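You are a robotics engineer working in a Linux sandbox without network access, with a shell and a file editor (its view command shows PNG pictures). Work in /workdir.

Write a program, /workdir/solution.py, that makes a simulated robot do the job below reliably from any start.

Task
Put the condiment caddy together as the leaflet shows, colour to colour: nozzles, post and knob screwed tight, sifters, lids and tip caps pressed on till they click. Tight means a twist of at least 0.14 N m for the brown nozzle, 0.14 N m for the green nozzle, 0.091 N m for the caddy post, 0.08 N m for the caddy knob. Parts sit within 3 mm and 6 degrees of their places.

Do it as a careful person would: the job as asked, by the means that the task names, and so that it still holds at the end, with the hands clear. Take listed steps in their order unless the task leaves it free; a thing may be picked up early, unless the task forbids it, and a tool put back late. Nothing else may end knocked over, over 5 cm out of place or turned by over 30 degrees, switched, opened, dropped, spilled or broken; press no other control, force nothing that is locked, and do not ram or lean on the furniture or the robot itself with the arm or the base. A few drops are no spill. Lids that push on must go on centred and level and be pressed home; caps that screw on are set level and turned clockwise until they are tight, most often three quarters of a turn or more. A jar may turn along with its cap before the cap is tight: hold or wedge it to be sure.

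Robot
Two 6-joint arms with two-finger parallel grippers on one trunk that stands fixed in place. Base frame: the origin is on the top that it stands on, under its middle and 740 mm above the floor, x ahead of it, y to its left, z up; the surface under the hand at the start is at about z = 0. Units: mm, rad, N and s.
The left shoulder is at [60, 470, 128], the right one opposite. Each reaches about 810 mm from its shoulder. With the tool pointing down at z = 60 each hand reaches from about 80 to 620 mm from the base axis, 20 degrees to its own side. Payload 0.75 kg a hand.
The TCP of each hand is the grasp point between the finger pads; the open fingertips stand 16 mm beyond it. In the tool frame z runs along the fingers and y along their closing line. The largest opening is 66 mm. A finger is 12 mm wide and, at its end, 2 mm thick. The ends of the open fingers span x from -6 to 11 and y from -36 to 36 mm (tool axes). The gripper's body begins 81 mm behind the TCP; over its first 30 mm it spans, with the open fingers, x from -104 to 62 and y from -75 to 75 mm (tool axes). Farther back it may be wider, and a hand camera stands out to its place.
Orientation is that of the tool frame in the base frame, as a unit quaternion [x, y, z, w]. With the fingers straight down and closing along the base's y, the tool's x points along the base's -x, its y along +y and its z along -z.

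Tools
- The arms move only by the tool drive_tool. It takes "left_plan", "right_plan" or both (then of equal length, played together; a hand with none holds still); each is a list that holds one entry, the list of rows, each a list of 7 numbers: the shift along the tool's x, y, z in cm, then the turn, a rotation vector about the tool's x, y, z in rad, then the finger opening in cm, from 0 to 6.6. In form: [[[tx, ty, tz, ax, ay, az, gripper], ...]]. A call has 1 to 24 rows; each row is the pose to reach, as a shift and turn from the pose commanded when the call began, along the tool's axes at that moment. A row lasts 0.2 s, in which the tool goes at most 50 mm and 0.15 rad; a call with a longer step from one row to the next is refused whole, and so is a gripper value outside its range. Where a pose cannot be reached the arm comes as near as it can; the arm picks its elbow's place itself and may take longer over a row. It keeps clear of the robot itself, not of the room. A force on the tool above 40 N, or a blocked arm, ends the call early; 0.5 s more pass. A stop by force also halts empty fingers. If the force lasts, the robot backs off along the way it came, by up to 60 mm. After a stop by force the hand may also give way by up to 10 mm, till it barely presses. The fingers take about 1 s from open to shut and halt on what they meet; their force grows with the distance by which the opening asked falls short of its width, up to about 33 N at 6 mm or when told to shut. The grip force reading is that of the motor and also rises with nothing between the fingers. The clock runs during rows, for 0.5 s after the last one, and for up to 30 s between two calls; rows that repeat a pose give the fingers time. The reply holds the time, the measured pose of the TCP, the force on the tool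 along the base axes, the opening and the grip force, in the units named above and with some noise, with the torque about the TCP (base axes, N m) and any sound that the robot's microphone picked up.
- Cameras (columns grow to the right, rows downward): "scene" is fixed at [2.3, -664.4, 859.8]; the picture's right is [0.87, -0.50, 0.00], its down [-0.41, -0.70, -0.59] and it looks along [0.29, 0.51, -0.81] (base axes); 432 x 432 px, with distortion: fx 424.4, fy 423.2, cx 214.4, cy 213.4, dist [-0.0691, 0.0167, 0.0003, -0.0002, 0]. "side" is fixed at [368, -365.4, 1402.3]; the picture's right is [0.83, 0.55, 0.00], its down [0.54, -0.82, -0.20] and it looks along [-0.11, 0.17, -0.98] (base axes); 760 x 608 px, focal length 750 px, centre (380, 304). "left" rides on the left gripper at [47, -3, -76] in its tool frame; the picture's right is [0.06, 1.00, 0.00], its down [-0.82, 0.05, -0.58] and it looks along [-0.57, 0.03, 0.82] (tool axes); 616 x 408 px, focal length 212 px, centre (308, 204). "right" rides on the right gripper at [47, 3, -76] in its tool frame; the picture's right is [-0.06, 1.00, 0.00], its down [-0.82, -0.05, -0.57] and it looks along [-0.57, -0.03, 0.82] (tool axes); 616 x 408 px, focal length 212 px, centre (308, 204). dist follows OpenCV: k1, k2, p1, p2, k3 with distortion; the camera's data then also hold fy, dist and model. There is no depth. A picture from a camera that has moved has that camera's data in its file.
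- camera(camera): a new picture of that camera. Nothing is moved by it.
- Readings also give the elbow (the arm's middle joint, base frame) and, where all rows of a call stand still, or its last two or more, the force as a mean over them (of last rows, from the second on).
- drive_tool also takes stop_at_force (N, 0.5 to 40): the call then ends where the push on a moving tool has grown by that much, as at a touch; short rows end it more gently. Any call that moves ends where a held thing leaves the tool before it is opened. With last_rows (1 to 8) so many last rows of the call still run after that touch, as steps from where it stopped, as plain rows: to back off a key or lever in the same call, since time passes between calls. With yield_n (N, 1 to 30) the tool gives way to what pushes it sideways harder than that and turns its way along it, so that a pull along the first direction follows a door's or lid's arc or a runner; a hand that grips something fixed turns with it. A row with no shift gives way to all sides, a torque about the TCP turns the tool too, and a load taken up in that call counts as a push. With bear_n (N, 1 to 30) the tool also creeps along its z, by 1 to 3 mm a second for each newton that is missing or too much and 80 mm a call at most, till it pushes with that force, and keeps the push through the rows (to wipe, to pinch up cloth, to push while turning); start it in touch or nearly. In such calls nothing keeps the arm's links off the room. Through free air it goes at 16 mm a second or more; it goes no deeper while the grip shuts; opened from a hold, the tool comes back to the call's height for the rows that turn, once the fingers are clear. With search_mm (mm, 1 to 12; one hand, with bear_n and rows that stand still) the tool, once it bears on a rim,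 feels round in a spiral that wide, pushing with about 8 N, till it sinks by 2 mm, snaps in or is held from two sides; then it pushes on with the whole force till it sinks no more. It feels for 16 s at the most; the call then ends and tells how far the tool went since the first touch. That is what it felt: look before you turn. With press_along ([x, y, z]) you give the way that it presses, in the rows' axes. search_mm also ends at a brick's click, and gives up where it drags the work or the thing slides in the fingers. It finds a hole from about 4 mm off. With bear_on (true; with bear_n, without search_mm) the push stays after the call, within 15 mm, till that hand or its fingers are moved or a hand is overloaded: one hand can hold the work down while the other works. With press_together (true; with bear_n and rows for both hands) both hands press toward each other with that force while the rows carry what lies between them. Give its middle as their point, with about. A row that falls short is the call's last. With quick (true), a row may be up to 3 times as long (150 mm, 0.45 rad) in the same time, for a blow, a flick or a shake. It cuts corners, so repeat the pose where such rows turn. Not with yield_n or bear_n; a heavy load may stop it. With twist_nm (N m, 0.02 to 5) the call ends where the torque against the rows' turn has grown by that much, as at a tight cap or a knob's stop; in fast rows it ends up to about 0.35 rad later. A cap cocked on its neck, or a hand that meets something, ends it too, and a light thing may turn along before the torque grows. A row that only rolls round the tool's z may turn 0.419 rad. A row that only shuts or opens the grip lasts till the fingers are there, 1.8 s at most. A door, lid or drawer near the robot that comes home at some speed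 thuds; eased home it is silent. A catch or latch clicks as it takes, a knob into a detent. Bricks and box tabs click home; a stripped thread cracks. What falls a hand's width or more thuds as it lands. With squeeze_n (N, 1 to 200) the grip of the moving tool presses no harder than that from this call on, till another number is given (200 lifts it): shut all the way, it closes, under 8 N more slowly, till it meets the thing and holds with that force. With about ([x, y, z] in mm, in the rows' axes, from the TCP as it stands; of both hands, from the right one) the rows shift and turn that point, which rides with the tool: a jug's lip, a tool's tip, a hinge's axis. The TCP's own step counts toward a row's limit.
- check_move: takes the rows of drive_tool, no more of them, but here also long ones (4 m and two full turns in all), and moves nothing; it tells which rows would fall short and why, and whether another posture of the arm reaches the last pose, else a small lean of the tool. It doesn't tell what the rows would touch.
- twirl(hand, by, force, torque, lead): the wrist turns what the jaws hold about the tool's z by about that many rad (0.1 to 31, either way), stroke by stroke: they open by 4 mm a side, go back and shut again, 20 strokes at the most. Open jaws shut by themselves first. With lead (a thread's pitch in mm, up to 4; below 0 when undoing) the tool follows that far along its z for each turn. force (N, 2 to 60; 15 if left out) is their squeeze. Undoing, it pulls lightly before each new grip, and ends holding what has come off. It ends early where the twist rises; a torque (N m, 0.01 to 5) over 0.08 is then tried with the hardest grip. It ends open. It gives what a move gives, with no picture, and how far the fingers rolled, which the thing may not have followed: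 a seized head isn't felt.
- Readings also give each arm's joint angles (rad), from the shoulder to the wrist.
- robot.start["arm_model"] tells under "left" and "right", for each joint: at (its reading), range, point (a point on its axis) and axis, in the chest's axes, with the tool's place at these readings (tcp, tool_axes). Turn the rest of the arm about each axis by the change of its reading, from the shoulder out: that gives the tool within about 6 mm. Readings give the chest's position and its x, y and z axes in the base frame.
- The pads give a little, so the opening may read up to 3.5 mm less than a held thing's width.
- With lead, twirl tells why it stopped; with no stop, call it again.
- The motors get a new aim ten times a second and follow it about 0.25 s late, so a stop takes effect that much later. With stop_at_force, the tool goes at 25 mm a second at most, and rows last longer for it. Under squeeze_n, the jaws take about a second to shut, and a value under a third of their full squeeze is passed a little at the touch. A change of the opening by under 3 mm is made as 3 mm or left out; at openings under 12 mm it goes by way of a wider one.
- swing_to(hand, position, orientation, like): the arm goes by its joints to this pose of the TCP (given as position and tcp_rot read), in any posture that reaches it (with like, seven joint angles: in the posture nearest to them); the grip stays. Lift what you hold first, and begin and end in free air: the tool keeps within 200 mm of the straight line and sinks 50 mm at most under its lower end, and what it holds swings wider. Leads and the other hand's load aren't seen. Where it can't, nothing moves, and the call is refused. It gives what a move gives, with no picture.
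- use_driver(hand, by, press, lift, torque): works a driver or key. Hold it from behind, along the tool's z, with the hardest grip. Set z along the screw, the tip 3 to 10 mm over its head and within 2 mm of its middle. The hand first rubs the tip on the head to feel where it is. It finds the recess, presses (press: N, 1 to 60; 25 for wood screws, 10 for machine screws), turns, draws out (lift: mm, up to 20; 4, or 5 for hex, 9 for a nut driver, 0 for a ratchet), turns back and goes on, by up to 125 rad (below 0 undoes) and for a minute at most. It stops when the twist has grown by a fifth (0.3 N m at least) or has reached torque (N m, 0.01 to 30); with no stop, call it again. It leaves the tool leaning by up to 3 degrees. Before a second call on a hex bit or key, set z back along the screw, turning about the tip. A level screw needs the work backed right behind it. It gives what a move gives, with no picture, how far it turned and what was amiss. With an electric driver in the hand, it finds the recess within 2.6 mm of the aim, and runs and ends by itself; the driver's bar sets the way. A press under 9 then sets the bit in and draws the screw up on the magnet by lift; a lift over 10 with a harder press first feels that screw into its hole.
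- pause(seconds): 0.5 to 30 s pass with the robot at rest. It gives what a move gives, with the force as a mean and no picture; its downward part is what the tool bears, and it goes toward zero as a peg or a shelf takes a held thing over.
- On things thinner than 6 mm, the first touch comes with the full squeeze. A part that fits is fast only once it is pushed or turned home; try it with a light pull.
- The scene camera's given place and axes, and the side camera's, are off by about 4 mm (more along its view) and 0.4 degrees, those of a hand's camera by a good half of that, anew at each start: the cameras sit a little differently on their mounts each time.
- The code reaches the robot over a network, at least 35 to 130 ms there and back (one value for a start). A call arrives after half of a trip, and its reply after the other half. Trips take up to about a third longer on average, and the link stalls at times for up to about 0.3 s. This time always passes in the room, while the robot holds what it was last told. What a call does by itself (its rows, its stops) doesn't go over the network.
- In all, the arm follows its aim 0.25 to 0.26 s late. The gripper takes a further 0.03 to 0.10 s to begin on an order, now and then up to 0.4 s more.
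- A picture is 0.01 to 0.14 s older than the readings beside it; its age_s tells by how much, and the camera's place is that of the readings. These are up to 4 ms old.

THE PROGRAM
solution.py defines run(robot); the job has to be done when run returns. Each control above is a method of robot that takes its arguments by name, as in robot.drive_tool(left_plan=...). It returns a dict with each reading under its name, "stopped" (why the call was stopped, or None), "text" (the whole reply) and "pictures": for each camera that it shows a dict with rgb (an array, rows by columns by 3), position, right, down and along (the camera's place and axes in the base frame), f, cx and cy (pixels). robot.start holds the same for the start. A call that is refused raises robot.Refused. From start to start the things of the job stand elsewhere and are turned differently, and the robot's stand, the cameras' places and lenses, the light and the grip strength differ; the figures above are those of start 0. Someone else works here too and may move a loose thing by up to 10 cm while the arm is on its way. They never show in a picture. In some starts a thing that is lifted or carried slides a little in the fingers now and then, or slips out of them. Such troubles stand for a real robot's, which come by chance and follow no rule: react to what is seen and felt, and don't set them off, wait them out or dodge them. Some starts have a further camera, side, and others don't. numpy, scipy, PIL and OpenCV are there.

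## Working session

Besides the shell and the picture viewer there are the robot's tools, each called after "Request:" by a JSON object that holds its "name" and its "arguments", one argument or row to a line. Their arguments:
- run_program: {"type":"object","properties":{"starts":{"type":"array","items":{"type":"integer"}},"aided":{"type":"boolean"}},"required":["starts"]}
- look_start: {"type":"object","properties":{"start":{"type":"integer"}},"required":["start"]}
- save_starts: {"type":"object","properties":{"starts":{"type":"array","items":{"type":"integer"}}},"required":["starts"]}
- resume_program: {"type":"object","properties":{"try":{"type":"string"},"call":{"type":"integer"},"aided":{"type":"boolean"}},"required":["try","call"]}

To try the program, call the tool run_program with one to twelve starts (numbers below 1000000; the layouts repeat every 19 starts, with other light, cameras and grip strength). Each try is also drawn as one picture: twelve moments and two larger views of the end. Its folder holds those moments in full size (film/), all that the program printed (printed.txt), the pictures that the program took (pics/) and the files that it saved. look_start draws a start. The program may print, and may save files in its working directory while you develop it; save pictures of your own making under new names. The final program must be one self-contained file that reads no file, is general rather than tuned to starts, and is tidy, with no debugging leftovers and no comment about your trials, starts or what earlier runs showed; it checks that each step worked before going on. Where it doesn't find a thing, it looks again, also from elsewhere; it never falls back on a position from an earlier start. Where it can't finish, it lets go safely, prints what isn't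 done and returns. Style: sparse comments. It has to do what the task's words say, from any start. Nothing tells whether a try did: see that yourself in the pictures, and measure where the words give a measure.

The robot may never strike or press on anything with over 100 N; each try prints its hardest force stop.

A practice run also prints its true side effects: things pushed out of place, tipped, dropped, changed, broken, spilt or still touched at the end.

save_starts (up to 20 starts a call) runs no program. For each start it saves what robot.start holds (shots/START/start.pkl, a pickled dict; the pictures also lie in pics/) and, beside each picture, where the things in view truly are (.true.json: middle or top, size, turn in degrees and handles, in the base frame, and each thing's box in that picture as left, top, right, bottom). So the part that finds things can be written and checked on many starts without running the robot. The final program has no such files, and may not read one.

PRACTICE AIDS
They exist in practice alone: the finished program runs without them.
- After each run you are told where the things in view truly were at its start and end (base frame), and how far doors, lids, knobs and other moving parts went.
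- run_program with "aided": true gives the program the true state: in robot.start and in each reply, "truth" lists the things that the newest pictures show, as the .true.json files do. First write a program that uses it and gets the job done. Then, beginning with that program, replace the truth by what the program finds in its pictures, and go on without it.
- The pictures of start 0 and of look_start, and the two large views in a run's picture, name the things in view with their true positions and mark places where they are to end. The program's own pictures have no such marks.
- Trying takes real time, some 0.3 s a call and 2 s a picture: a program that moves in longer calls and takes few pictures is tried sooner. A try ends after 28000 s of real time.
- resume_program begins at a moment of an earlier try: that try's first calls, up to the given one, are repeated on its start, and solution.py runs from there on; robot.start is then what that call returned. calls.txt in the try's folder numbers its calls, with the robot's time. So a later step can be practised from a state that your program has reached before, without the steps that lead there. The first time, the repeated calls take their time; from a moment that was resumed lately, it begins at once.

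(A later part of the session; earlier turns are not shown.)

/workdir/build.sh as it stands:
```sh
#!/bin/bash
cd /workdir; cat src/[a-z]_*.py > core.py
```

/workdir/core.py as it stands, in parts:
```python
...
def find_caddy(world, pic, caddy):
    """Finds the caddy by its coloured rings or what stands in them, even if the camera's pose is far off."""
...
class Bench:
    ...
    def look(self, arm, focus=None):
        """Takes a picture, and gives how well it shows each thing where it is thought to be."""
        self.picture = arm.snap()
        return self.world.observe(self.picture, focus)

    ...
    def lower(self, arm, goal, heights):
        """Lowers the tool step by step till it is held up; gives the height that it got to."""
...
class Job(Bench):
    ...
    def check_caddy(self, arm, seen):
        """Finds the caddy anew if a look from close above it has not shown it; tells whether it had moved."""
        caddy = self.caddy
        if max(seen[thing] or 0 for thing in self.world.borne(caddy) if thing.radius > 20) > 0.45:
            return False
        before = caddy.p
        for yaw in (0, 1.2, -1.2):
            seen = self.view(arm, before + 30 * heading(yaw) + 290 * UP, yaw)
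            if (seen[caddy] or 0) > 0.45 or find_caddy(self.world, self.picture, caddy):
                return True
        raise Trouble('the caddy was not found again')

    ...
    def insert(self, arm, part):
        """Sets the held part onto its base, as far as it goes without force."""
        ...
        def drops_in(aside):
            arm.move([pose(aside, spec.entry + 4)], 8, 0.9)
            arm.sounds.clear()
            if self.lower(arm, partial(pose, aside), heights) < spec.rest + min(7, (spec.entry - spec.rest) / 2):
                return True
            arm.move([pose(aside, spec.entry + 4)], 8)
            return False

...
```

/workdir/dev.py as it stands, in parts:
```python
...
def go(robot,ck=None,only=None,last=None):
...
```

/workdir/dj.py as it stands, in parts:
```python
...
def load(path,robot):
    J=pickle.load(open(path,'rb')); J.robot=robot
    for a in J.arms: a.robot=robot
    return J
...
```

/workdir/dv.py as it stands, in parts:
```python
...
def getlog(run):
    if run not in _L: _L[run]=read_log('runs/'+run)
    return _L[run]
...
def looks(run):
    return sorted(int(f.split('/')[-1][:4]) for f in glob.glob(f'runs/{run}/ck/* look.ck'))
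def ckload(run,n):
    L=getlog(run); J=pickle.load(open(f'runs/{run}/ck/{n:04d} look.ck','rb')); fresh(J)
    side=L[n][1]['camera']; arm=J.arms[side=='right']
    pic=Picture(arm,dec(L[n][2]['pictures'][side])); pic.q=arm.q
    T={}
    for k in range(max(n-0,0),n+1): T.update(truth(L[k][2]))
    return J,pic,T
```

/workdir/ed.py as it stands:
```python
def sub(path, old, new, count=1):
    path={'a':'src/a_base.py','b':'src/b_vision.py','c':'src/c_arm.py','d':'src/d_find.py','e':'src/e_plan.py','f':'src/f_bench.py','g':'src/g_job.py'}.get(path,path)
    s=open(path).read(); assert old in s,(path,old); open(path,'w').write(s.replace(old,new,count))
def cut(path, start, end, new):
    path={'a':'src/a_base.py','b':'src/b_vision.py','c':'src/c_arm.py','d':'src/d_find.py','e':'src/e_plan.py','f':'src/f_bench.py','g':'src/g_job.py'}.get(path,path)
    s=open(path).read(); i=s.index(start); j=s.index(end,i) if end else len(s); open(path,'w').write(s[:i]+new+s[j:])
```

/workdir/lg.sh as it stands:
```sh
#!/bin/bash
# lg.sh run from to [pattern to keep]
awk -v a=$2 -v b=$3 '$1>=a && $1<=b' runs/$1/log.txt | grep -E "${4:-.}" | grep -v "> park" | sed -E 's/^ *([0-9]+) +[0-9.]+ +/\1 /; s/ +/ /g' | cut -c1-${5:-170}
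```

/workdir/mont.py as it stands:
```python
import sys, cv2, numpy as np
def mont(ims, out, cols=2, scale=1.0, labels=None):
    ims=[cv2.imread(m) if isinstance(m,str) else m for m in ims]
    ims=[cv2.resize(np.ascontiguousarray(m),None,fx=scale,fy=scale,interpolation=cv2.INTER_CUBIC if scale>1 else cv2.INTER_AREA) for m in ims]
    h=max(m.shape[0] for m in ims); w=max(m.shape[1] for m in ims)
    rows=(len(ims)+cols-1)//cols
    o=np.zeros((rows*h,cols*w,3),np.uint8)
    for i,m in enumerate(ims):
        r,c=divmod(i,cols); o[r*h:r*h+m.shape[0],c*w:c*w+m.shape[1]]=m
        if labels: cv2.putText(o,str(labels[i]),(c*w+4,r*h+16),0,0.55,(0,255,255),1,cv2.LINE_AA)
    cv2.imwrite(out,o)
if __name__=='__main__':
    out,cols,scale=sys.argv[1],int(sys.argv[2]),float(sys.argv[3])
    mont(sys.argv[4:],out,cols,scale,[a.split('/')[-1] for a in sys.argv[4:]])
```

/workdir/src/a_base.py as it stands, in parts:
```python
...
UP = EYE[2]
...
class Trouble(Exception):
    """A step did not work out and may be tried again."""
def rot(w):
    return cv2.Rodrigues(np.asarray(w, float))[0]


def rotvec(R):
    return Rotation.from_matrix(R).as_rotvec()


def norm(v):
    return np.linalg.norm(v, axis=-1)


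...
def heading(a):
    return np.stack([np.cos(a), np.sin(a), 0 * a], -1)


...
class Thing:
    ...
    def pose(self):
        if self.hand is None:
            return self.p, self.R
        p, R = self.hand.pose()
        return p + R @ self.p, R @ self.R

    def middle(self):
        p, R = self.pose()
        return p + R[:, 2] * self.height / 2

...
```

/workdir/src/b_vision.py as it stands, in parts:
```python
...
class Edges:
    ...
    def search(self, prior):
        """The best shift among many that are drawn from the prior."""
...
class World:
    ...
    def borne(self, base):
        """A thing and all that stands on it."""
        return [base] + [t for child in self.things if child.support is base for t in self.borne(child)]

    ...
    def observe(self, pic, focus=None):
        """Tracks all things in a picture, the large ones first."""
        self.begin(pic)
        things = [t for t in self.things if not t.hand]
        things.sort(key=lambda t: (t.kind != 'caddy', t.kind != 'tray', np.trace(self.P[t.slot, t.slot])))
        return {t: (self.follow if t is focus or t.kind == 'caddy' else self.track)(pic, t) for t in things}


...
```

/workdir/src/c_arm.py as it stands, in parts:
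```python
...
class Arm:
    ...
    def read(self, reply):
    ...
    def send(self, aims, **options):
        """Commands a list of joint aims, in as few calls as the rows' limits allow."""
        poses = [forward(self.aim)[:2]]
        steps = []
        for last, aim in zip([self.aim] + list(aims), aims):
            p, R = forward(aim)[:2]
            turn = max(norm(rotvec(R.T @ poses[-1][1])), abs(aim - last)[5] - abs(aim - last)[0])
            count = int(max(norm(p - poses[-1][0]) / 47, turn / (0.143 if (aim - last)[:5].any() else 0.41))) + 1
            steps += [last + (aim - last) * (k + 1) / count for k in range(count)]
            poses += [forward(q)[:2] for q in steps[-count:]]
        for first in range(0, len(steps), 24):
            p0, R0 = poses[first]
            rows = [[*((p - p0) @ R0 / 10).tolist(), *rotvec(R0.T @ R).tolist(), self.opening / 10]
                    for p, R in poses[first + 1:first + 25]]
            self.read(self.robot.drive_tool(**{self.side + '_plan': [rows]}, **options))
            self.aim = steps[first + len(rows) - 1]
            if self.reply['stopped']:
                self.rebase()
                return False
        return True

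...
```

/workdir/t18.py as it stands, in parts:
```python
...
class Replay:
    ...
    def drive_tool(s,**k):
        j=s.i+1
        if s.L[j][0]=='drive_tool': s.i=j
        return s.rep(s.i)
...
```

```bash
cd /workdir && python3 - <<'EOF'
from ed import *
sub('g',"""            if self.lower(arm, partial(pose, aside), heights) < spec.rest + min(7, (spec.entry - spec.rest) / 2):
""","""            if -6 < self.lower(arm, partial(pose, aside), heights) - spec.rest < min(7, (spec.entry - spec.rest) / 2):
""")
sub('c',"""            self.read(self.robot.drive_tool(**{self.side + '_plan': [rows]}, **options))
""","""            try:
                self.read(self.robot.drive_tool(**{self.side + '_plan': [rows]}, **options))
            except self.robot.Refused as refusal:
                raise Trouble(f'a move was refused: {refusal}') from refusal
""")
EOF
./build.sh; cat > t29.py <<'EOF'
from dv import *
import re
for run in sys.argv[1:]:
    lines=open(f'runs/{run}/log.txt').read().split('\n'); ns=[]
    for i,l in enumerate(lines):
        if '> insert' in l and int(l.split()[0])<1600:
            ns.append((l.split('insert ')[1].split(' ',1)[1],[int(m.split()[0]) for m in lines[i:i+30] if 'LOOK' in m][:2]))
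    for name,two in ns[:19]:
        out=[]
        for n in two:
            J,pic,T=ckload(run,n); W=J.world; part=[t for t in J.parts if t.name==name][0]
            Q=W.observe(pic,part.base); others=sorted([round(float(Q[t]),2) for t in W.borne(J.caddy)[1:] if t.radius>20 and Q[t]])[::-1][:2]
            e=(part.base.middle()-T[part.base.name]['centre'])[:2].round(1) if part.base.name in T else ''
            out.append(f"{n} caddy {Q[J.caddy] or 0:.2f} base {Q[part.base] or 0:.2f} {others} {e}")
        print(run[9:],name,' | '.join(out))
EOF
export OMP_NUM_THREADS=1; (python3 t29.py 023_start0 > v/a.txt & python3 t29.py 023_start5 > v/b.txt; wait); cat v/a.txt v/b.txt
```

```text
0 yellow shaker 35 caddy 0.82 base 0.82 [] [-5.5 -0.1] | 37 caddy 0.79 base 0.79 [] [-5.5 -0.1]
0 red shaker 94 caddy 0.83 base 0.83 [0.83] [-5.6 -0.1] | 97 caddy 0.77 base 0.77 [0.68] [-5.6 -0.1]
0 grey shaker 127 caddy 0.80 base 0.80 [] [-5.6 -0.1] | 129 caddy 0.78 base 0.78 [0.81] [-5.6 -0.1]
0 blue shaker 183 caddy 0.76 base 0.76 [0.73, 0.72] [-5.7 -0.1] | 185 caddy 0.73 base 0.73 [0.8, 0.7] [-5.7 -0.1]
0 yellow sifter 217 caddy 0.69 base 0.58 [0.72, 0.71] [-6.3 -0.3] | 219 caddy 0.68 base 0.51 [0.71, 0.67] [-6.4 -0.3]
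0 red sifter 261 caddy 0.70 base 0.69 [0.75, 0.69] [-5.1 -0.5] | 264 caddy 0.69 base 0.51 [0.72, 0.72] [-5.1 -0.6]
0 grey sifter 329 caddy 0.74 base 0.68 [0.83, 0.69] [-4.9 -0.8] | 332 caddy 0.76 base 0.61 [0.76, 0.69] [-4.9 -0.8]
0 blue sifter 370 caddy 0.72 base 0.64 [0.76, 0.72] [-6.3 -1. ] | 372 caddy 0.77 base 0.62 [0.72, 0.66] [-5.5 -0.4]
0 yellow lid 438 caddy 0.63 base 0.69 [0.77, 0.75] [-5.3 -0.1] | 443 caddy 0.64 base 0.70 [0.77, 0.71] [-5.3 -0.1]
0 red lid 479 caddy 0.71 base 0.69 [0.82, 0.82] [-5.8 -0.5] | 481 caddy 0.70 base 0.67 [0.84, 0.84] [-5.7 -0.5]
0 grey lid 513 caddy 0.71 base 0.66 [0.78, 0.77] [-5.4 -0.5] | 515 caddy 0.75 base 0.70 [0.76, 0.7] [-5.4 -0.5]
0 blue lid 572 caddy 0.74 base 0.74 [0.76, 0.75] [-6.2 -0.2] | 574 caddy 0.74 base 0.67 [0.79, 0.76] [-6.2 -0.2]
0 green cruet 689 caddy 0.60 base 0.60 [0.73, 0.72] [-5.7 -0.9] | 692 caddy 0.55 base 0.55 [0.6, 0.44] [-5.7 -0.9]
0 brown cruet 720 caddy 0.63 base 0.63 [0.83, 0.77] [-5.7 -0.9] | 722 caddy 0.57 base 0.57 [0.83, 0.78] [-5.7 -0.9]
0 green nozzle 752 caddy 0.57 base 0.60 [0.86, 0.71] [-5.6 -0.7] | 757 caddy 0.56 base 0.66 [0.77, 0.74] [-5.5 -0.6]
0 brown nozzle 849 caddy 0.54 base 0.59 [0.8, 0.78] [-5.  -0.4] | 852 caddy 0.53 base 0.50 [0.85, 0.79] [-5.  -0.4]
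0 green tip cap 968 caddy 0.50 base 0.77 [0.82, 0.73]  | 974 caddy 0.49 base 0.74 [0.8, 0.66] 
0 brown tip cap 1010 caddy 0.47 base 0.53 [0.78, 0.55] [-4.5  0.4] | 1012 caddy 0.47 base 0.55 [0.79, 0.52] [-4.6  0.4]
0 post 1044 caddy 0.52 base 0.52 [0.83, 0.83] [-4.6  0.1] | 1048 caddy 0.57 base 0.57 [0.78, 0.72] [-5.2 -0.2]
5 yellow shaker 81 caddy 0.81 base 0.81 [] [ 0.6 -1.5] | 86 caddy 0.80 base 0.80 [] [ 0.6 -1.5]
5 red shaker 138 caddy 0.82 base 0.82 [0.74] [ 0.6 -1.4] | 140 caddy 0.79 base 0.79 [0.67] [ 0.6 -1.4]
5 grey shaker 169 caddy 0.82 base 0.82 [] [ 0.6 -1.4] | 174 caddy 0.79 base 0.79 [0.85] [ 0.6 -1.4]
5 blue shaker 200 caddy 0.77 base 0.77 [0.77, 0.71] [ 0.6 -1.4] | 203 caddy 0.74 base 0.74 [0.81, 0.75] [ 0.6 -1.4]
5 yellow sifter 230 caddy 0.66 base 0.56 [0.85, 0.76] [ 0.4 -1.5] | 232 caddy 0.68 base 0.50 [0.86, 0.76] [ 0.4 -1.5]
5 red sifter 263 caddy 0.69 base 0.47 [0.73, 0.7] [ 0.8 -1.7] | 265 caddy 0.70 base 0.47 [0.71, 0.61] [ 0.8 -1.7]
5 grey sifter 300 caddy 0.73 base 0.56 [0.83, 0.74] [ 0.7 -1.5] | 303 caddy 0.76 base 0.57 [0.81, 0.75] [ 0.6 -1.5]
5 blue sifter 365 caddy 0.79 base 0.64 [0.8, 0.77] [ 0.8 -1.4] | 368 caddy 0.80 base 0.62 [0.72, 0.69] [ 0.8 -1.3]
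5 yellow lid 399 caddy 0.68 base 0.74 [0.82, 0.8] [ 0.6 -2. ] | 401 caddy 0.67 base 0.69 [0.86, 0.8] [ 0.7 -2. ]
5 red lid 433 caddy 0.67 base 0.68 [0.78, 0.75] [ 0.6 -1.3] | 439 caddy 0.68 base 0.64 [0.84, 0.73] [ 0.6 -1.3]
5 grey lid 472 caddy 0.72 base 0.63 [0.77, 0.71] [ 1.  -2.1] | 475 caddy 0.73 base 0.66 [0.74, 0.66] [ 1.  -2.1]
5 blue lid 519 caddy 0.71 base 0.60 [0.82, 0.74] [-0.2 -1.4] | 522 caddy 0.72 base 0.62 [0.84, 0.77] [-0.2 -1.4]
5 green cruet 552 caddy 0.65 base 0.65 [0.82, 0.67] [ 0.5 -1.4] | 558 caddy 0.53 base 0.53 [0.83, 0.56] [ 0.5 -1.4]
5 brown cruet 600 caddy 0.55 base 0.55 [0.8, 0.78] [ 0.5 -1.4] | 604 caddy 0.57 base 0.57 [0.86, 0.79] [ 0.5 -1.4]
5 green nozzle 657 caddy 0.62 base 0.74 [0.81, 0.79] [ 0.1 -1.6] | 659 caddy 0.64 base 0.70 [0.95, 0.82] [ 0.2 -1.7]
5 brown nozzle 829 caddy 0.58 base 0.57 [0.83, 0.72] [-0.1 -2.1] | 834 caddy 0.61 base 0.53 [0.85, 0.85] [-0.1 -1.9]
5 green tip cap 1519 caddy 0.57 base 0.49 [0.81, 0.79]  | 1523 caddy 0.55 base 0.79 [0.79, 0.75] 
```

```bash
cd /workdir && python3 - <<'EOF'
from ed import *
sub('g',"if thing.radius > 20) > 0.45:","if thing.radius > 20) > 0.55:")
EOF
./build.sh; cat > t30.py <<'EOF'
from dv import *
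rng=np.random.default_rng(0)
for run in sys.argv[1:]:
  k=0
  for n in looks(run)[20:]:
    J=pickle.load(open(f'runs/{run}/ck/{n:04d} look.ck','rb')); arm=J.arms[getlog(run)[n][1]['camera']=='right']; p=arm.pose()[0]
    if p[2]<200 or norm((p-J.caddy.p)[:2])>110: continue
    k+=1
    if k%3 or k>24: continue
    J,pic,T=ckload(run,n); W=J.world; Q=W.observe(pic); c=J.caddy; p0,R0=c.p,c.R
    d=heading(np.array(rng.uniform(0,7)))*70; dR=rot(UP*rng.uniform(-.3,.3))
    for t in W.borne(c): t.p,t.R=p0+dR@(t.p-p0)+d,dR@t.R
    Q2=W.observe(pic); best=max(Q2[t] or 0 for t in W.borne(c) if t.radius>20)
    ok=find_caddy(W,pic,c); print(run[9:],n,p.round(),len(W.borne(c)),f'{Q[c]:.2f} moved {Q2[c] or 0:.2f} {best:.2f}',ok,(c.p-p0).round(1),np.degrees(rotvec(c.R@R0.T)[2]).round(1))
EOF
export OMP_NUM_THREADS=1; (python3 t30.py 023_start0 023_start7 > v/a.txt & python3 t30.py 023_start5 023_start15 > v/b.txt; wait); cat v/a.txt v/b.txt
```

```text
0 995 [ 417. -118.  204.] 18 0.49 moved 0.05 0.08 True [-1.  -0.7 -0. ] -0.6
0 1131 [ 358. -138.  230.] 20 0.48 moved 0.09 0.15 True [-1.  -0.3 -0. ] -0.9
0 1140 [ 366. -114.  240.] 19 0.52 moved 0.10 0.20 False [ 58.2 -39.    0. ] 14.2
5 897 [354. -25. 201.] 17 0.62 moved 0.08 0.19 False [-17.6 -67.8   0. ] -7.9
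5 1076 [356. -27. 210.] 17 0.48 moved 0.07 0.14 True [-0.4 -0.   0. ] -0.2
5 1279 [356. -26. 204.] 17 0.46 moved 0.05 0.17 True [-0.3 -0.1 -0. ] -0.1
5 1288 [361. -57. 238.] 16 0.53 moved 0.06 0.06 False [-31.4 -62.5   0. ] 7.9
5 1295 [312.  21. 239.] 16 0.55 moved 0.04 0.08 True [-0.1 -0.2 -0. ] -0.0
5 1337 [359. -57. 236.] 16 0.53 moved 0.03 0.10 False [ 58.8 -37.9  -0. ] -17.1
5 1344 [311.  22. 241.] 16 0.56 moved 0.06 0.17 True [-0.   0.2 -0. ] 0.0
5 1386 [359. -59. 236.] 16 0.52 moved 0.05 0.19 False [ 26.9 -64.6   0. ] -11.2
15 878 [ 265. -113.  202.] 17 0.66 moved 0.07 0.16 True [-0.7 -1.1 -0. ] -0.2
15 988 [ 265. -174.  201.] 17 0.63 moved 0.06 0.08 True [-0.8 -1.5 -0. ] -0.1
15 2107 [ 318. -145.  217.] 18 0.59 moved 0.08 0.12 True [ 0.1 -0.8  0. ] -0.5
15 2191 [ 340. -144.  239.] 18 0.58 moved 0.09 0.17 True [ 0.  -0.8 -0. ] -0.2
15 2197 [ 340. -143.  240.] 18 0.60 moved 0.07 0.11 True [ 0.1 -0.6 -0. ] -0.2
```

```bash
cd /workdir && ls runs | sed 's/_start/ /' | awk '{a[$1]=a[$1]" "$2} END{for(k in a) print k, a[k]}' | sort | tail -14; grep -l "candidates\|survey" t*.py; du -sh runs; df -h . | tail -1
```

```text
010  0
011  0
012  0
013  0
014  0
015  0
016  0
017  0
018  0
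019  0
020  0
021  0
022  15 5 7
023  0 15 5 7
t10.py
t14.py
t18.py
1.7G	runs
/dev/vda        252G  3.4G   78G   5% /
```

```bash
cd /workdir && ls runs | sed 's/_start/ /' | awk '{a[$1]=a[$1]" "$2} END{for(k in a) print k, a[k]}' | sort | head -10; cat t18.py; echo ----; cat t14.py
```

```text
002  0
003  0
004  0
005  1 12 15 17 7 9
006  0
007  0
008  0
009  0
010  0
011  0
# replay the survey offline from a log
from dv import *
import dev
class Replay:
    Refused=Exception
    def __init__(s,run):
        s.L=read_log(run); s.i=0; s.start=s.rep(0)
    def rep(s,i):
        r=dict(s.L[i][2]); r['pictures']={k:dec(v) for k,v in r['pictures'].items()}; return r
    def drive_tool(s,**k):
        j=s.i+1
        if s.L[j][0]=='drive_tool': s.i=j
        return s.rep(s.i)
    def camera(s,camera):
        s.i+=1
        while s.L[s.i][0]!='camera': s.i+=1
        return s.rep(s.i)
if __name__=='__main__':
    ft=core.find_trays; keep=[]
    def ft2(world,pics):
        keep.append(pics); r=ft(world,pics); print('trays',[p for p,R in r]); return r
    core.find_trays=ft2
    cd=core.candidates
    def cd2(world,pics,t,*a):
        r=cd(world,pics,t,*a); print(f'  {t.name:14s}',' | '.join(f'{s:.2f} {p[:2].round()}{"L" if R[2,2]<.5 else ""}' for s,p,R in r[:3])); return r
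    core.candidates=cd2
    for run in sys.argv[1:]:
        J=Job(Replay('runs/'+run)); J.survey()
    mont([overlay(J.world,p,1) for p in keep[-1][:2]],'v/a.png',2)
----
from dj import *
from t13 import warp
import t13
J=t13.J; arms=t13.arms
J0=pickle.load(open('runs/008_start0/survey.ck','rb'))
allp=[]
for run in ('008_start0','009_start0','016_start0','018_start0'):
    L=read_log('runs/'+run)
    for i,(name,kw,rep) in enumerate(L):
        for a in J.arms:
            if a.side+'_gripper_width' in rep: a.width=rep[a.side+'_gripper_width']
        if name=='camera': p=Picture(arms[kw['camera']],dec(rep['pictures'][kw['camera']])); p.n=(int(run[:3]),i); allp.append(p)
def strips(key,ok,n=2,p=None,h=None,sc=7):
    t=J0.parts[key]; p=J.parts[key].p if p is None else p; h=h or t.height; out=[]
    for pic in allp:
        if not ok(pic.n): continue
        eye=pic.pose()[0]; d=norm((p-eye)[:2]); el=np.arctan2(eye[2]-p[2]-h*.7,d)
        X=p+np.array([[0,0,0],[0,0,h],[0,0,h/2]]); X=np.vstack([X+s*t.radius*np.cross(unit((p-eye)*[1,1,0]),UP) for s in(-1,0,1)])
        vis=pic.shows(pic.project(X)).mean()
        if vis>.65: out.append((np.hypot(d,eye[2]-p[2]-h/2)/np.cos(el)**2/vis**2,pic))
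    out.sort(key=lambda o:o[0]); ims=[]
    for _,pic in out[:n]:
        im=warp(pic,p,sc,25,p[2]-6,p[2]+h+10)[0]
        eye=pic.pose()[0]; dd=unit((p-eye)*[1,1,0]); s=np.cross(dd,UP)
        tt=Thing(*key,p=p); e=Edges(pic,tt,p,EYE,[],np.zeros((6,6)))
        X=tt.edges(eye-p,3)[0]+p; X=X[~cuts(tt.pieces[0][0],X-p+.3*unit(eye-X),eye-p)]
        k=((p-eye)@dd)/((X-eye)@dd); Y=eye+(X-eye)*k[:,None]
        for u,z in zip((Y-p)@s,Y[:,2]): cv2.circle(im,(int((u+25)*sc),int((p[2]+h+10-z)*sc)),1,(255,255,0),-1)
        ims.append(im); print(key,pic.n,norm((p-eye)[:2]).round(),eye[2].round())
    return ims
if __name__=='__main__':
    A=strips(('cruet','green'),lambda n:1,2)+strips(('cruet','brown'),lambda n:n<(8,183),1,J0.parts['cruet','brown'].p)+strips(('shaker','red'),lambda n:1,2)
    mont(A,'v/a.png',5)
    B=strips(('nozzle','green'),lambda n:1,2)+strips(('sifter','blue'),lambda n:1,2)+strips(('sifter','grey'),lambda n:1,1)+strips(('lid','red'),lambda n:1,2)+strips(('lid','blue'),lambda n:1,1)+strips(('knob','wood'),lambda n:n<(18,25),1)+strips(('tip cap','brown'),lambda n:n<(16,3),1)
    mont(B,'v/b.png',5)
    mont([np.vstack([cv2.imread('v/a.png'),cv2.imread('v/b.png')])],'v/a.png',1)
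```

```bash
cd /workdir && cat > solution.py <<'EOF'
import sys; sys.path.insert(0,'/workdir')
import dev
def run(robot): dev.go(robot,only=['green cruet','green nozzle','green tip cap','post','knob'])
EOF
```

```text
(no output)
```

Request:
{"name": "run_program", "arguments": {
  "starts": [1,6,11,3],
  "aided": true
}}

```text
start 1: the program ran to its end; ended at 484 s after 358 calls; force stops 0; side effects: none; picture: runs/024_start1/film.png
truly, at the start (base frame, mm): condiment caddy middle [256.0, 48.0, 16.0], turned 93.0 degrees; blue salt shaker middle [374.0, 440.0, 38.0], turned -102.0 degrees; grey pepper shaker middle [374.0, -180.0, 38.0], turned -78.0 degrees; brown soy sauce cruet middle [374.0, -250.0, 59.0], turned -114.0 degrees; red chilli shaker middle [293.0, 348.0, 38.0], turned -173.0 degrees; yellow garlic shaker middle [300.0, -320.0, 38.0], turned -78.0 degrees; green vinegar cruet middle [374.0, 300.0, 59.0], turned -66.0 degrees; blue sifter middle [226.0, -180.0, 11.0], turned 90.0 degrees; blue shaker lid middle [384.0, 373.0, 14.0], turned -29.0 degrees; grey sifter middle [226.0, 370.0, 11.0], turned 90.0 degrees; grey shaker lid middle [300.0, -110.0, 14.0], turned 90.0 degrees; brown nozzle middle [249.0, 227.0, 22.0], turned -70.0 degrees; brown tip cap middle [226.0, -250.0, 17.0], turned 90.0 degrees; red sifter middle [300.0, -250.0, 11.0], turned 90.0 degrees; red shaker lid middle [211.0, -98.0, 14.0], turned 4.0 degrees; yellow sifter middle [357.0, 227.0, 11.0], turned 148.0 degrees
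truly, at the end (base frame, mm): condiment caddy middle [252.0, 52.0, 16.0], turned 93.0 degrees; blue salt shaker middle [374.0, 440.0, 38.0], turned -102.0 degrees; grey pepper shaker middle [374.0, -180.0, 38.0], turned -78.0 degrees; brown soy sauce cruet middle [374.0, -250.0, 59.0], turned -114.0 degrees; red chilli shaker middle [293.0, 348.0, 38.0], turned -173.0 degrees; yellow garlic shaker middle [300.0, -320.0, 38.0], turned -78.0 degrees; green vinegar cruet middle [202.0, 19.0, 71.0], turned -143.0 degrees; blue sifter middle [226.0, -180.0, 11.0], turned 90.0 degrees; blue shaker lid middle [384.0, 373.0, 14.0], turned -29.0 degrees; grey sifter middle [226.0, 370.0, 11.0], turned 90.0 degrees; grey shaker lid middle [300.0, -110.0, 14.0], turned 90.0 degrees; brown nozzle middle [249.0, 227.0, 22.0], turned -70.0 degrees; brown tip cap middle [226.0, -250.0, 17.0], turned 90.0 degrees; red sifter middle [300.0, -250.0, 11.0], turned 90.0 degrees; red shaker lid middle [211.0, -98.0, 14.0], turned 4.0 degrees; yellow sifter middle [357.0, 227.0, 11.0], turned 148.0 degrees
missing after survey []
green cruet seated; calls 22-49 t 69 off [-0.2 -1.   0. ]
green nozzle seated; calls 49-117 t 155 off [-0.2  0.1  0.3]
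green tip cap seated; calls 117-149 t 192 off [0.1 0.  0.2]
post seated; calls 149-255 t 336 off [ 0. -0.  0.]
knob seated; calls 255-357 t 480 off [-0.1  0.1  0.2]
Not done: yellow shaker, red shaker, grey shaker, blue shaker, yellow sifter, red sifter, grey sifter, blue sifter, yellow lid, red lid, grey lid, blue lid, brown cruet, brown nozzle, brown tip cap.
cpu 24

start 6: the program ran to its end; ended at 541 s after 405 calls; force stops 0; side effects: none; picture: runs/024_start6/film.png
truly, at the start (base frame, mm): condiment caddy middle [347.0, 3.0, 16.0], turned -86.0 degrees; blue salt shaker middle [424.0, 390.0, 38.0], turned -102.0 degrees; grey pepper shaker middle [424.0, -230.0, 38.0], turned -78.0 degrees; brown soy sauce cruet middle [424.0, -300.0, 59.0], turned -114.0 degrees; red chilli shaker middle [350.0, 320.0, 38.0], turned -78.0 degrees; yellow garlic shaker middle [350.0, -370.0, 38.0], turned -78.0 degrees; green vinegar cruet middle [425.0, 296.0, 59.0], turned -147.0 degrees; blue sifter middle [276.0, -230.0, 11.0], turned 90.0 degrees; blue shaker lid middle [434.0, 170.0, 14.0], turned -167.0 degrees; grey sifter middle [259.0, 314.0, 11.0], turned 147.0 degrees; grey shaker lid middle [367.0, -163.0, 14.0], turned -36.0 degrees; brown nozzle middle [265.0, 233.0, 22.0], turned -1.0 degrees; brown tip cap middle [276.0, -300.0, 17.0], turned 90.0 degrees; red sifter middle [350.0, -300.0, 11.0], turned 90.0 degrees; red shaker lid middle [276.0, -160.0, 14.0], turned 90.0 degrees; yellow sifter middle [350.0, 250.0, 11.0], turned 90.0 degrees
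truly, at the end (base frame, mm): condiment caddy middle [311.0, 25.0, 16.0], turned -95.0 degrees; blue salt shaker middle [424.0, 390.0, 38.0], turned -102.0 degrees; grey pepper shaker middle [424.0, -230.0, 38.0], turned -78.0 degrees; brown soy sauce cruet middle [424.0, -300.0, 59.0], turned -114.0 degrees; red chilli shaker middle [350.0, 320.0, 38.0], turned -78.0 degrees; yellow garlic shaker middle [350.0, -370.0, 38.0], turned -78.0 degrees; green vinegar cruet middle [364.0, 50.0, 71.0], turned 126.0 degrees; blue sifter middle [276.0, -230.0, 11.0], turned 90.0 degrees; blue shaker lid middle [434.0, 170.0, 14.0], turned -167.0 degrees; grey sifter middle [259.0, 314.0, 11.0], turned 147.0 degrees; grey shaker lid middle [367.0, -163.0, 14.0], turned -36.0 degrees; brown nozzle middle [265.0, 233.0, 22.0], turned -1.0 degrees; brown tip cap middle [276.0, -300.0, 17.0], turned 90.0 degrees; red sifter middle [350.0, -300.0, 11.0], turned 90.0 degrees; red shaker lid middle [276.0, -160.0, 14.0], turned 90.0 degrees; yellow sifter middle [350.0, 250.0, 11.0], turned 90.0 degrees
missing after survey []
green cruet seated; calls 22-60 t 84 off [-0.6 -0.2  0. ]
green nozzle seated; calls 60-149 t 194 off [0.1 0.1 0.2]
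green tip cap seated; calls 149-201 t 260 off [ 0.1 -0.   0.1]
post seated; calls 201-293 t 388 off [-0.1  0.  -0. ]
knob seated; calls 293-404 t 538 off [-0.   0.1  0.2]
Not done: yellow shaker, red shaker, grey shaker, blue shaker, yellow sifter, red sifter, grey sifter, blue sifter, yellow lid, red lid, grey lid, blue lid, brown cruet, brown nozzle, brown tip cap.
cpu 27

start 11: the program ran to its end; ended at 549 s after 402 calls; force stops 0; side effects: none; picture: runs/024_start11/film.png
truly, at the start (base frame, mm): condiment caddy middle [355.0, 50.0, 16.0], turned -90.0 degrees; blue salt shaker middle [428.0, 436.0, 38.0], turned -103.0 degrees; grey pepper shaker middle [424.0, -180.0, 38.0], turned -78.0 degrees; brown soy sauce cruet middle [424.0, -250.0, 59.0], turned -114.0 degrees; red chilli shaker middle [432.0, 312.0, 38.0], turned 177.0 degrees; yellow garlic shaker middle [350.0, -320.0, 38.0], turned -78.0 degrees; green vinegar cruet middle [413.0, 224.0, 59.0], turned -106.0 degrees; blue sifter middle [276.0, -180.0, 11.0], turned 90.0 degrees; blue shaker lid middle [279.0, 298.0, 14.0], turned 89.0 degrees; grey sifter middle [279.0, 368.0, 11.0], turned 89.0 degrees; grey shaker lid middle [350.0, -110.0, 14.0], turned 90.0 degrees; brown nozzle middle [278.0, 228.0, 22.0], turned 89.0 degrees; brown tip cap middle [296.0, -245.0, 13.0], turned -135.0 degrees; red sifter middle [350.0, -250.0, 11.0], turned 90.0 degrees; red shaker lid middle [276.0, -110.0, 14.0], turned 90.0 degrees; yellow sifter middle [353.0, 297.0, 11.0], turned 89.0 degrees
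truly, at the end (base frame, mm): condiment caddy middle [340.0, 66.0, 16.0], turned -85.0 degrees; blue salt shaker middle [428.0, 436.0, 38.0], turned -103.0 degrees; grey pepper shaker middle [424.0, -180.0, 38.0], turned -78.0 degrees; brown soy sauce cruet middle [424.0, -250.0, 59.0], turned -114.0 degrees; red chilli shaker middle [432.0, 312.0, 38.0], turned 177.0 degrees; yellow garlic shaker middle [350.0, -320.0, 38.0], turned -78.0 degrees; green vinegar cruet middle [388.0, 99.0, 71.0], turned 158.0 degrees; blue sifter middle [276.0, -180.0, 11.0], turned 90.0 degrees; blue shaker lid middle [279.0, 298.0, 14.0], turned 89.0 degrees; grey sifter middle [279.0, 368.0, 11.0], turned 89.0 degrees; grey shaker lid middle [350.0, -110.0, 14.0], turned 90.0 degrees; brown nozzle middle [278.0, 228.0, 22.0], turned 89.0 degrees; brown tip cap middle [296.0, -245.0, 14.0], turned 113.0 degrees; red sifter middle [350.0, -250.0, 11.0], turned 90.0 degrees; red shaker lid middle [276.0, -110.0, 14.0], turned 90.0 degrees; yellow sifter middle [353.0, 297.0, 11.0], turned 89.0 degrees
missing after survey []
green cruet seated; calls 22-64 t 87 off [ 0.6 -0.3  0. ]
green nozzle seated; calls 64-148 t 196 off [0.1 0.1 0.1]
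green tip cap seated; calls 148-205 t 272 off [ 0.  -0.1  0.1]
post seated; calls 205-298 t 402 off [-0.  0.  0.]
knob seated; calls 298-401 t 545 off [0.  0.1 0.3]
Not done: yellow shaker, red shaker, grey shaker, blue shaker, yellow sifter, red sifter, grey sifter, blue sifter, yellow lid, red lid, grey lid, blue lid, brown cruet, brown nozzle, brown tip cap.
cpu 29

start 3: the program ran to its end; ended at 592 s after 426 calls; force stops 0; side effects: none; picture: runs/024_start3/film.png
truly, at the start (base frame, mm): condiment caddy middle [338.0, -138.0, 16.0], turned -95.0 degrees; blue salt shaker middle [424.0, 240.0, 38.0], turned -102.0 degrees; grey pepper shaker middle [424.0, -380.0, 38.0], turned -78.0 degrees; brown soy sauce cruet middle [424.0, -450.0, 59.0], turned -114.0 degrees; red chilli shaker middle [375.0, 171.0, 38.0], turned 91.0 degrees; yellow garlic shaker middle [350.0, -520.0, 38.0], turned -78.0 degrees; green vinegar cruet middle [424.0, 100.0, 59.0], turned -66.0 degrees; blue sifter middle [276.0, -380.0, 11.0], turned 90.0 degrees; blue shaker lid middle [331.0, 90.0, 14.0], turned 18.0 degrees; grey sifter middle [276.0, 170.0, 11.0], turned 90.0 degrees; grey shaker lid middle [376.0, -295.0, 14.0], turned 162.0 degrees; brown nozzle middle [254.0, 30.0, 22.0], turned -169.0 degrees; brown tip cap middle [276.0, -450.0, 17.0], turned 90.0 degrees; red sifter middle [350.0, -450.0, 11.0], turned 90.0 degrees; red shaker lid middle [259.0, -295.0, 14.0], turned -25.0 degrees; yellow sifter middle [401.0, 18.0, 11.0], turned -53.0 degrees
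truly, at the end (base frame, mm): condiment caddy middle [336.0, -144.0, 16.0], turned -96.0 degrees; blue salt shaker middle [424.0, 240.0, 38.0], turned -102.0 degrees; grey pepper shaker middle [423.0, -380.0, 38.0], turned -78.0 degrees; brown soy sauce cruet middle [424.0, -450.0, 59.0], turned -114.0 degrees; red chilli shaker middle [375.0, 171.0, 38.0], turned 91.0 degrees; yellow garlic shaker middle [350.0, -520.0, 38.0], turned -78.0 degrees; green vinegar cruet middle [391.0, -121.0, 71.0], turned -152.0 degrees; blue sifter middle [275.0, -381.0, 11.0], turned 90.0 degrees; blue shaker lid middle [331.0, 90.0, 14.0], turned 18.0 degrees; grey sifter middle [276.0, 170.0, 11.0], turned 90.0 degrees; grey shaker lid middle [375.0, -295.0, 14.0], turned 163.0 degrees; brown nozzle middle [254.0, 30.0, 22.0], turned -169.0 degrees; brown tip cap middle [276.0, -451.0, 17.0], turned 90.0 degrees; red sifter middle [350.0, -450.0, 11.0], turned 90.0 degrees; red shaker lid middle [258.0, -296.0, 14.0], turned -25.0 degrees; yellow sifter middle [401.0, 18.0, 11.0], turned -53.0 degrees
missing after survey []
green cruet seated; calls 22-76 t 108 off [0.6 0.3 0. ]
green nozzle seated; calls 76-142 t 195 off [-0.1  0.1  0.3]
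green tip cap seated; calls 142-214 t 286 off [ 0.1 -0.1  0.1]
post seated; calls 214-287 t 391 off [ 0.  -0.1 -0. ]
knob seated; calls 287-424 t 584 off [-0.1 -0.   0.2]
Not done: yellow shaker, red shaker, grey shaker, blue shaker, yellow sifter, red sifter, grey sifter, blue sifter, yellow lid, red lid, grey lid, blue lid, brown cruet, brown nozzle, brown tip cap.
cpu 30
```

View /workdir/runs/024_start3/film.png

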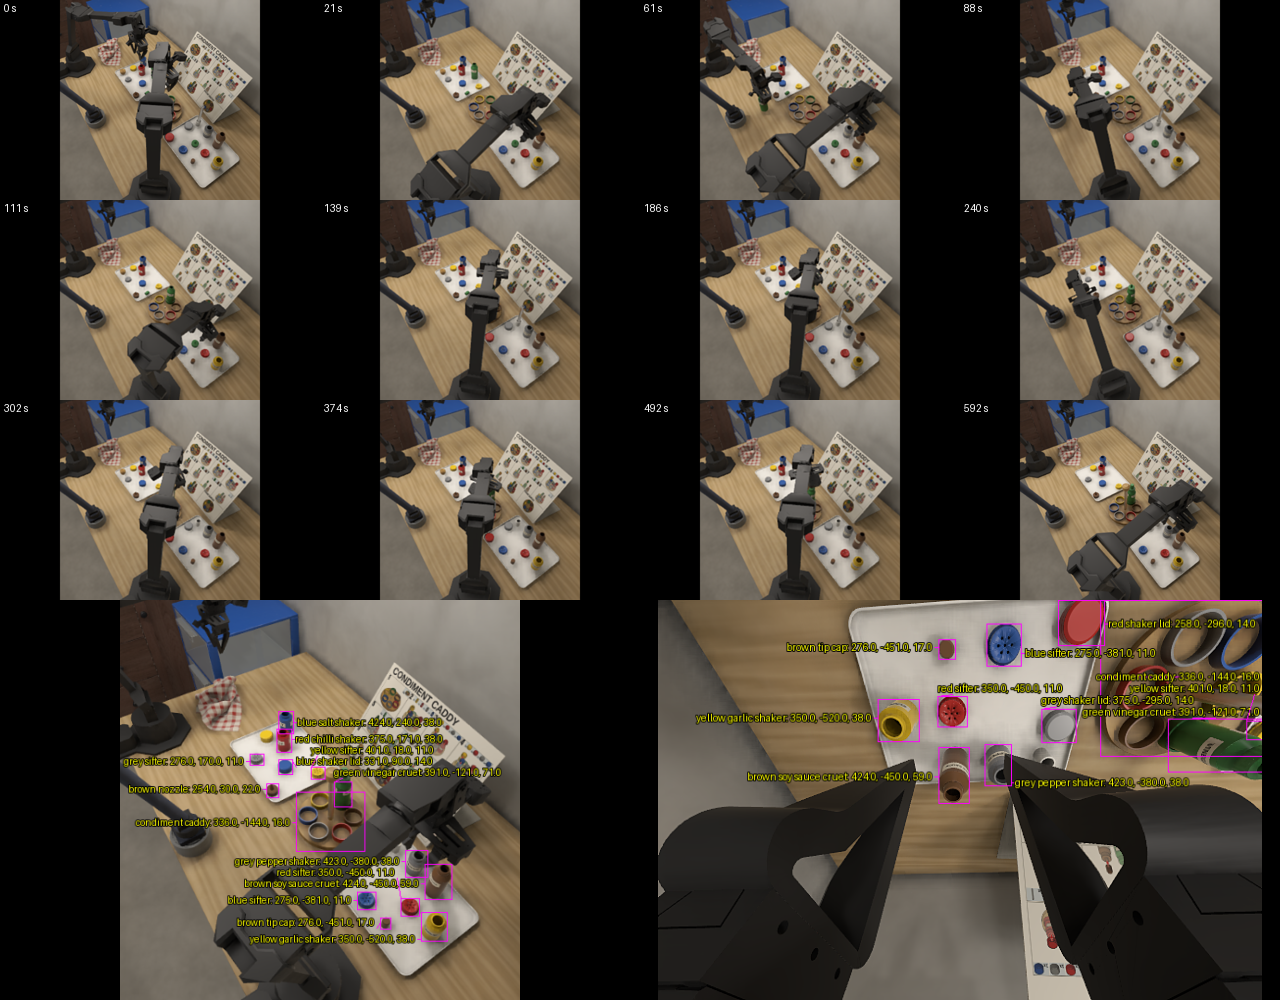

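```bash
cd /workdir; cat > tw.py <<'EOF'
import re,sys,glob
# tightening readings, troubles and other events of runs
for run in sorted(sum((glob.glob('runs/'+a+'*') for a in sys.argv[1:]),[])):
    print('==',run[5:]); cur=''; on=False; T=[]; low=0; row=[]
    for l in open(run+'/log.txt'):
        if '=== install' in l: cur=l.split('install ')[1].strip(); low=0; ins=False
        if '> insert' in l: ins=True
        if '> lower' in l and ins: low+=1
        if re.search(r'> (click|screw)',l) or 'seated' in l:
            if ins and low>1: print('  ',l.split()[0],cur,'pecks',low)
            ins=False
        if '> tighten' in l: on=True; T=[]
        m=re.search(r'q6 (\S+) F \[(.*?)\] T (\S+)',l)
        if on and m: T.append(m.group(3)); F=m.group(2).split()[2]
        if '= tighten' in l: on=False; print('  ',l.split()[0],cur,'F',F,' '.join(T),l.split()[-1])
        if re.search('TROUBLE|RECAPT|leant|> search|crack|thud|stopped.*force on|> recover',l): print('  ',re.sub(' +',' ',l.strip())[:200])
EOF
python3 tw.py 024
```

```text
== 024_start1
   113 green nozzle F 27.6 0.27 0.29 True
   251 post F 8.8 0.21 0.22 True
   353 knob F 10.2 0.62 0.56 True
== 024_start11
   144 green nozzle F 29.7 0.23 0.28 0.32 True
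   236 315.0 RECAPTURED caddy 0.5809755688164586 [340.7 66.4 -0. ] -> [339.8 66.3 -0. ]
   294 post F 8. 0.28 0.28 True
   397 knob F 9.3 0.17 0.22 True
== 024_start3
   138 green nozzle F 24.1 0.25 0.37 0.29 True
   283 post F 10.3 0.29 0.24 True
   420 knob F 10.6 0.47 0.41 True
== 024_start6
   145 green nozzle F 27.9 0.18 0.31 0.34 True
   289 post F 5.2 0.19 0.24 True
   400 knob F 5.3 0.13 0.17 0.16 True
```

```bash
cd /workdir && for a in "024_start1 270 356" "024_start3 320 423" "024_start11 320 400" "024_start6 320 403"; do set -- $a; echo == $1; ./lg.sh $1 $2 $3 "twist_nm|= lower|tighten" 175 | sed -E 's/tilt \[[^]]*\] //' | head -12;  ./lg.sh $1 $(($3-10)) $3 "^ *[0-9]+ +[0-9.]+ +[lr] " 100 | sed -E 's/tilt \[[^]]*\] //' | head -8; done
```

```text
== 024_start1
275 = lower 6.76
278 l 16 [253.1 49.1 200.1] q6 2.74 F [-0.8 2.3 -1.2] T 0.07 w 34.5 {'twist_nm': 0.12}
286 l 16 [254. 48.3 198.4] q6 2.74 F [-0.3 1.2 -0.6] T 0.06 w 34.6 {'twist_nm': 0.12}
294 l 16 [253.4 50.1 197.5] q6 2.73 F [ 0.6 -0.9 0.9] T 0.04 w 34.5 {'twist_nm': 0.12}
306 l 16 [254. 49.3 195.7] q6 2.74 F [ 0.4 -1.1 0. ] T 0.06 w 34.4 {'twist_nm': 0.12}
317 l 16 [253. 52.5 189.9] q6 2.73 F [ 1.4 -1.5 10.1] T 0.03 w 32.5 {'twist_nm': 0.12}
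329 l 16 [251.9 50.1 188.8] q6 2.74 F [ 1. -2.9 3.6] T 0.08 w 31.9 {'twist_nm': 0.12}
338 l 12 [250.8 51.2 188.9] q6 1.20 F [-1.2 1.4 -1.1] T 0.06 w 32.5 {'twist_nm': 0.12}
343 l 16 [250.5 50.7 188.5] q6 2.42 F [-0.2 -0.6 2.3] T -0.18 w 32.4 {'twist_nm': 0.09} stopped in row 14 (left hand): the torque grew by the amount asked; th
351 > tighten left 0.11 0.05 11
353 = tighten True
346 l 13 [250.6 50.2 188.7] q6 -2.70 F [ 1.1 -2.6 0.3] T -0.01 w 42.4 
348 l 1 [250.5 51.2 187.2] q6 -2.70 F [-2. 3.4 -1.5] T 0.0 w 42.4 
349 l 1 [250.7 50.4 188.8] q6 -2.70 F [ 1.2 -0.9 -1.5] T 0.02 w 42.4 
350 l 2 [250.1 49.4 189.3] q6 -2.70 F [ 0.7 -1.5 -0.6] T 0.03 w 32.4 
351 l 3 [250.2 49.7 189. ] q6 -2.70 F [ 0.4 -1.7 10.2] T 0.02 w 32.4 
352 l 2 [250. 49.9 188.9] q6 -2.67 F [-0.5 -0.8 5.8] T 0.62 w 32.4 
353 l 2 [249.8 50.1 188.7] q6 -2.63 F [-0.3 -0.8 10.2] T 0.56 w 32.2 
354 l 2 [249.7 50. 188.7] q6 -2.63 F [ 1.4 -3.3 4.2] T -0.08 w 32.2 
== 024_start3
333 = lower 6.59
336 r 16 [ 332.3 -144. 199.1] q6 2.74 F [-0.1 -0.4 4.3] T 0.07 w 34.6 {'twist_nm': 0.12}
348 r 16 [ 332.5 -144.1 199.6] q6 2.74 F [2. 1.4 1.5] T 0.05 w 34.6 {'twist_nm': 0.12}
357 r 16 [ 332.6 -144.1 199.2] q6 2.73 F [0.2 0.5 1.1] T 0.06 w 34.6 {'twist_nm': 0.12}
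370 r 16 [ 332.7 -145.4 197.5] q6 2.74 F [0.4 0.3 2.9] T 0.07 w 34.2 {'twist_nm': 0.12}
381 r 16 [ 332.2 -145.9 196.6] q6 2.74 F [ 0.1 -0.2 1.9] T 0.03 w 34.6 {'twist_nm': 0.12}
392 r 16 [ 332.2 -146.9 195.8] q6 2.74 F [0.7 1.9 6. ] T 0.06 w 34.6 {'twist_nm': 0.12}
404 r 11 [ 331.5 -146.7 194.6] q6 1.12 F [-0.6 -0.7 2.5] T 0.05 w 34.6 {'twist_nm': 0.12}
406 r 17 [ 332. -146.9 194.4] q6 2.36 F [1.3 1. 1.3] T -0.17 w 34.6 {'twist_nm': 0.09} stopped in row 14 (right hand): the torque grew by the amount asked; the co
418 > tighten right 0.11 0.05 11
420 = tighten True
413 r 1 [ 331.8 -148.8 194.4] q6 -2.70 F [ 0.3 1.1 -0.1] T 0.04 w 44.5 
414 r 1 [ 331.6 -147.4 194.3] q6 -2.70 F [2.3 3.1 0.8] T 0.04 w 44.5 
415 r 2 [ 331.5 -147.5 194.4] q6 -2.70 F [3. 2.7 0.5] T 0.03 w 34.6 
416 r 3 [ 331.5 -147.5 194.1] q6 -2.70 F [2. 2. 7.9] T 0.03 w 34.6 
417 r 3 [ 331.5 -147.4 194. ] q6 -2.70 F [ 1.9 1.5 11.8] T 0.02 w 34.6 
418 r 3 [ 331.5 -147.4 194. ] q6 -2.70 F [ 1.3 0.9 10.5] T 0.02 w 34.6 
419 r 2 [ 331.7 -147.5 194. ] q6 -2.67 F [ 1.8 1.5 10.7] T 0.47 w 34.6 
420 r 2 [ 332.4 -147.3 193.9] q6 -2.62 F [ 3.8 2.1 10.6] T 0.41 w 34.6 
== 024_start11
329 l 16 [338.5 68.7 199.6] q6 2.74 F [ 1.7 -0.7 1.6] T 0.09 w 34.6 {'twist_nm': 0.12}
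338 l 16 [338.1 68.8 199.1] q6 2.74 F [-0.2 -0.2 3.6] T 0.05 w 34.6 {'twist_nm': 0.12}
346 l 16 [338.7 67.3 197.9] q6 2.74 F [-1.2 0.1 0.1] T 0.02 w 34.3 {'twist_nm': 0.12}
357 l 16 [336.6 69.5 197.3] q6 2.74 F [-0.6 1.4 3. ] T 0.07 w 34.6 {'twist_nm': 0.12}
370 l 16 [337.5 68.8 197.4] q6 2.74 F [ 0.6 -1.7 2.3] T 0.02 w 34.3 {'twist_nm': 0.12}
383 l 12 [336.5 69.4 196.1] q6 1.32 F [-0.1 1.5 3.6] T 0.07 w 34.6 {'twist_nm': 0.12}
388 l 15 [336.7 69.3 195.9] q6 2.35 F [-0.6 1.1 -0.4] T -0.18 w 34.6 {'twist_nm': 0.09} stopped in row 12 (left hand): the torque grew by the amount asked; th
395 > tighten left 0.11 0.05 11
397 = tighten True
390 l 2 [336.6 69.3 195.9] q6 2.34 F [-0.6 0.5 -0.3] T -0.03 w 44.6 
391 l 13 [336.8 68.8 195.7] q6 -2.69 F [ 1.7 -3.3 0.4] T 0.01 w 44.6 
393 l 1 [337. 68.6 195.7] q6 -2.70 F [ 1.3 -3.1 1.9] T -0.02 w 44.6 
394 l 2 [336.5 69. 195.6] q6 -2.70 F [ 0.7 -0.5 0.3] T -0.05 w 34.3 
395 l 3 [336.5 69. 195.5] q6 -2.70 F [ 1.6 -2.5 8.5] T 0.01 w 34.3 
396 l 2 [336.5 69. 195.5] q6 -2.66 F [ 0.6 -2.2 8.9] T 0.17 w 34.3 
397 l 2 [336.4 69. 195.5] q6 -2.61 F [ 0.3 -1.6 9.3] T 0.22 w 34.3 
398 l 2 [336.3 69.3 195.7] q6 -2.62 F [-1.2 1.9 0.7] T -0.1 w 34.3 
== 024_start6
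330 l 16 [310.4 22.7 199.3] q6 2.74 F [-0.8 0.6 3.9] T 0.04 w 34.6 {'twist_nm': 0.12}
341 l 16 [310.7 22.4 198.4] q6 2.73 F [-0.1 -1.2 6.2] T 0.03 w 34.6 {'twist_nm': 0.12}
351 l 16 [310.2 22.5 198.5] q6 2.75 F [ 0.7 -1.1 1.1] T 0.1 w 34.3 {'twist_nm': 0.12}
361 l 16 [309.5 22.6 198.7] q6 2.74 F [0.4 0.4 3.1] T 0.03 w 34.8 {'twist_nm': 0.12}
371 l 16 [311.1 21. 199.3] q6 2.74 F [-0.1 0.9 3.4] T 0.05 w 34.3 {'twist_nm': 0.12}
380 l 12 [309.5 22.7 199.6] q6 1.25 F [-1.8 1.9 0.3] T 0.03 w 34.8 {'twist_nm': 0.12}
384 l 15 [309.4 22.7 199.4] q6 2.26 F [ 0.8 0. -1. ] T -0.14 w 34.6 {'twist_nm': 0.09} stopped in row 11 (left hand): the torque grew by the amount asked; the 
397 > tighten left 0.11 0.05 11
400 = tighten True
393 l 2 [309.8 22.4 194.6] q6 -2.70 F [-1.4 -0.2 3.4] T 0.05 w 34.6 
394 l 3 [309.6 22.6 194.5] q6 -2.70 F [ 1.2 -3. 11.8] T 0.07 w 34.6 
395 l 3 [309.5 22.6 194.5] q6 -2.70 F [ 0.3 -0.5 8. ] T 0.11 w 34.6 
396 l 3 [309.5 22.6 194.5] q6 -2.70 F [ 1.9 -3.4 12. ] T 0.08 w 34.6 
397 l 3 [309.4 22.8 194.5] q6 -2.70 F [-1.7 3. 4.6] T 0.07 w 34.6 
398 l 2 [309.4 22.8 194.5] q6 -2.65 F [-1.1 2.6 5.2] T 0.13 w 34.6 
399 l 2 [309.5 22.7 194.5] q6 -2.61 F [ 0.5 -2.6 8.2] T 0.17 w 34.6 
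400 l 2 [309.5 22.7 194.5] q6 -2.56 F [-2.5 2.6 5.3] T 0.16 w 34.6 
```

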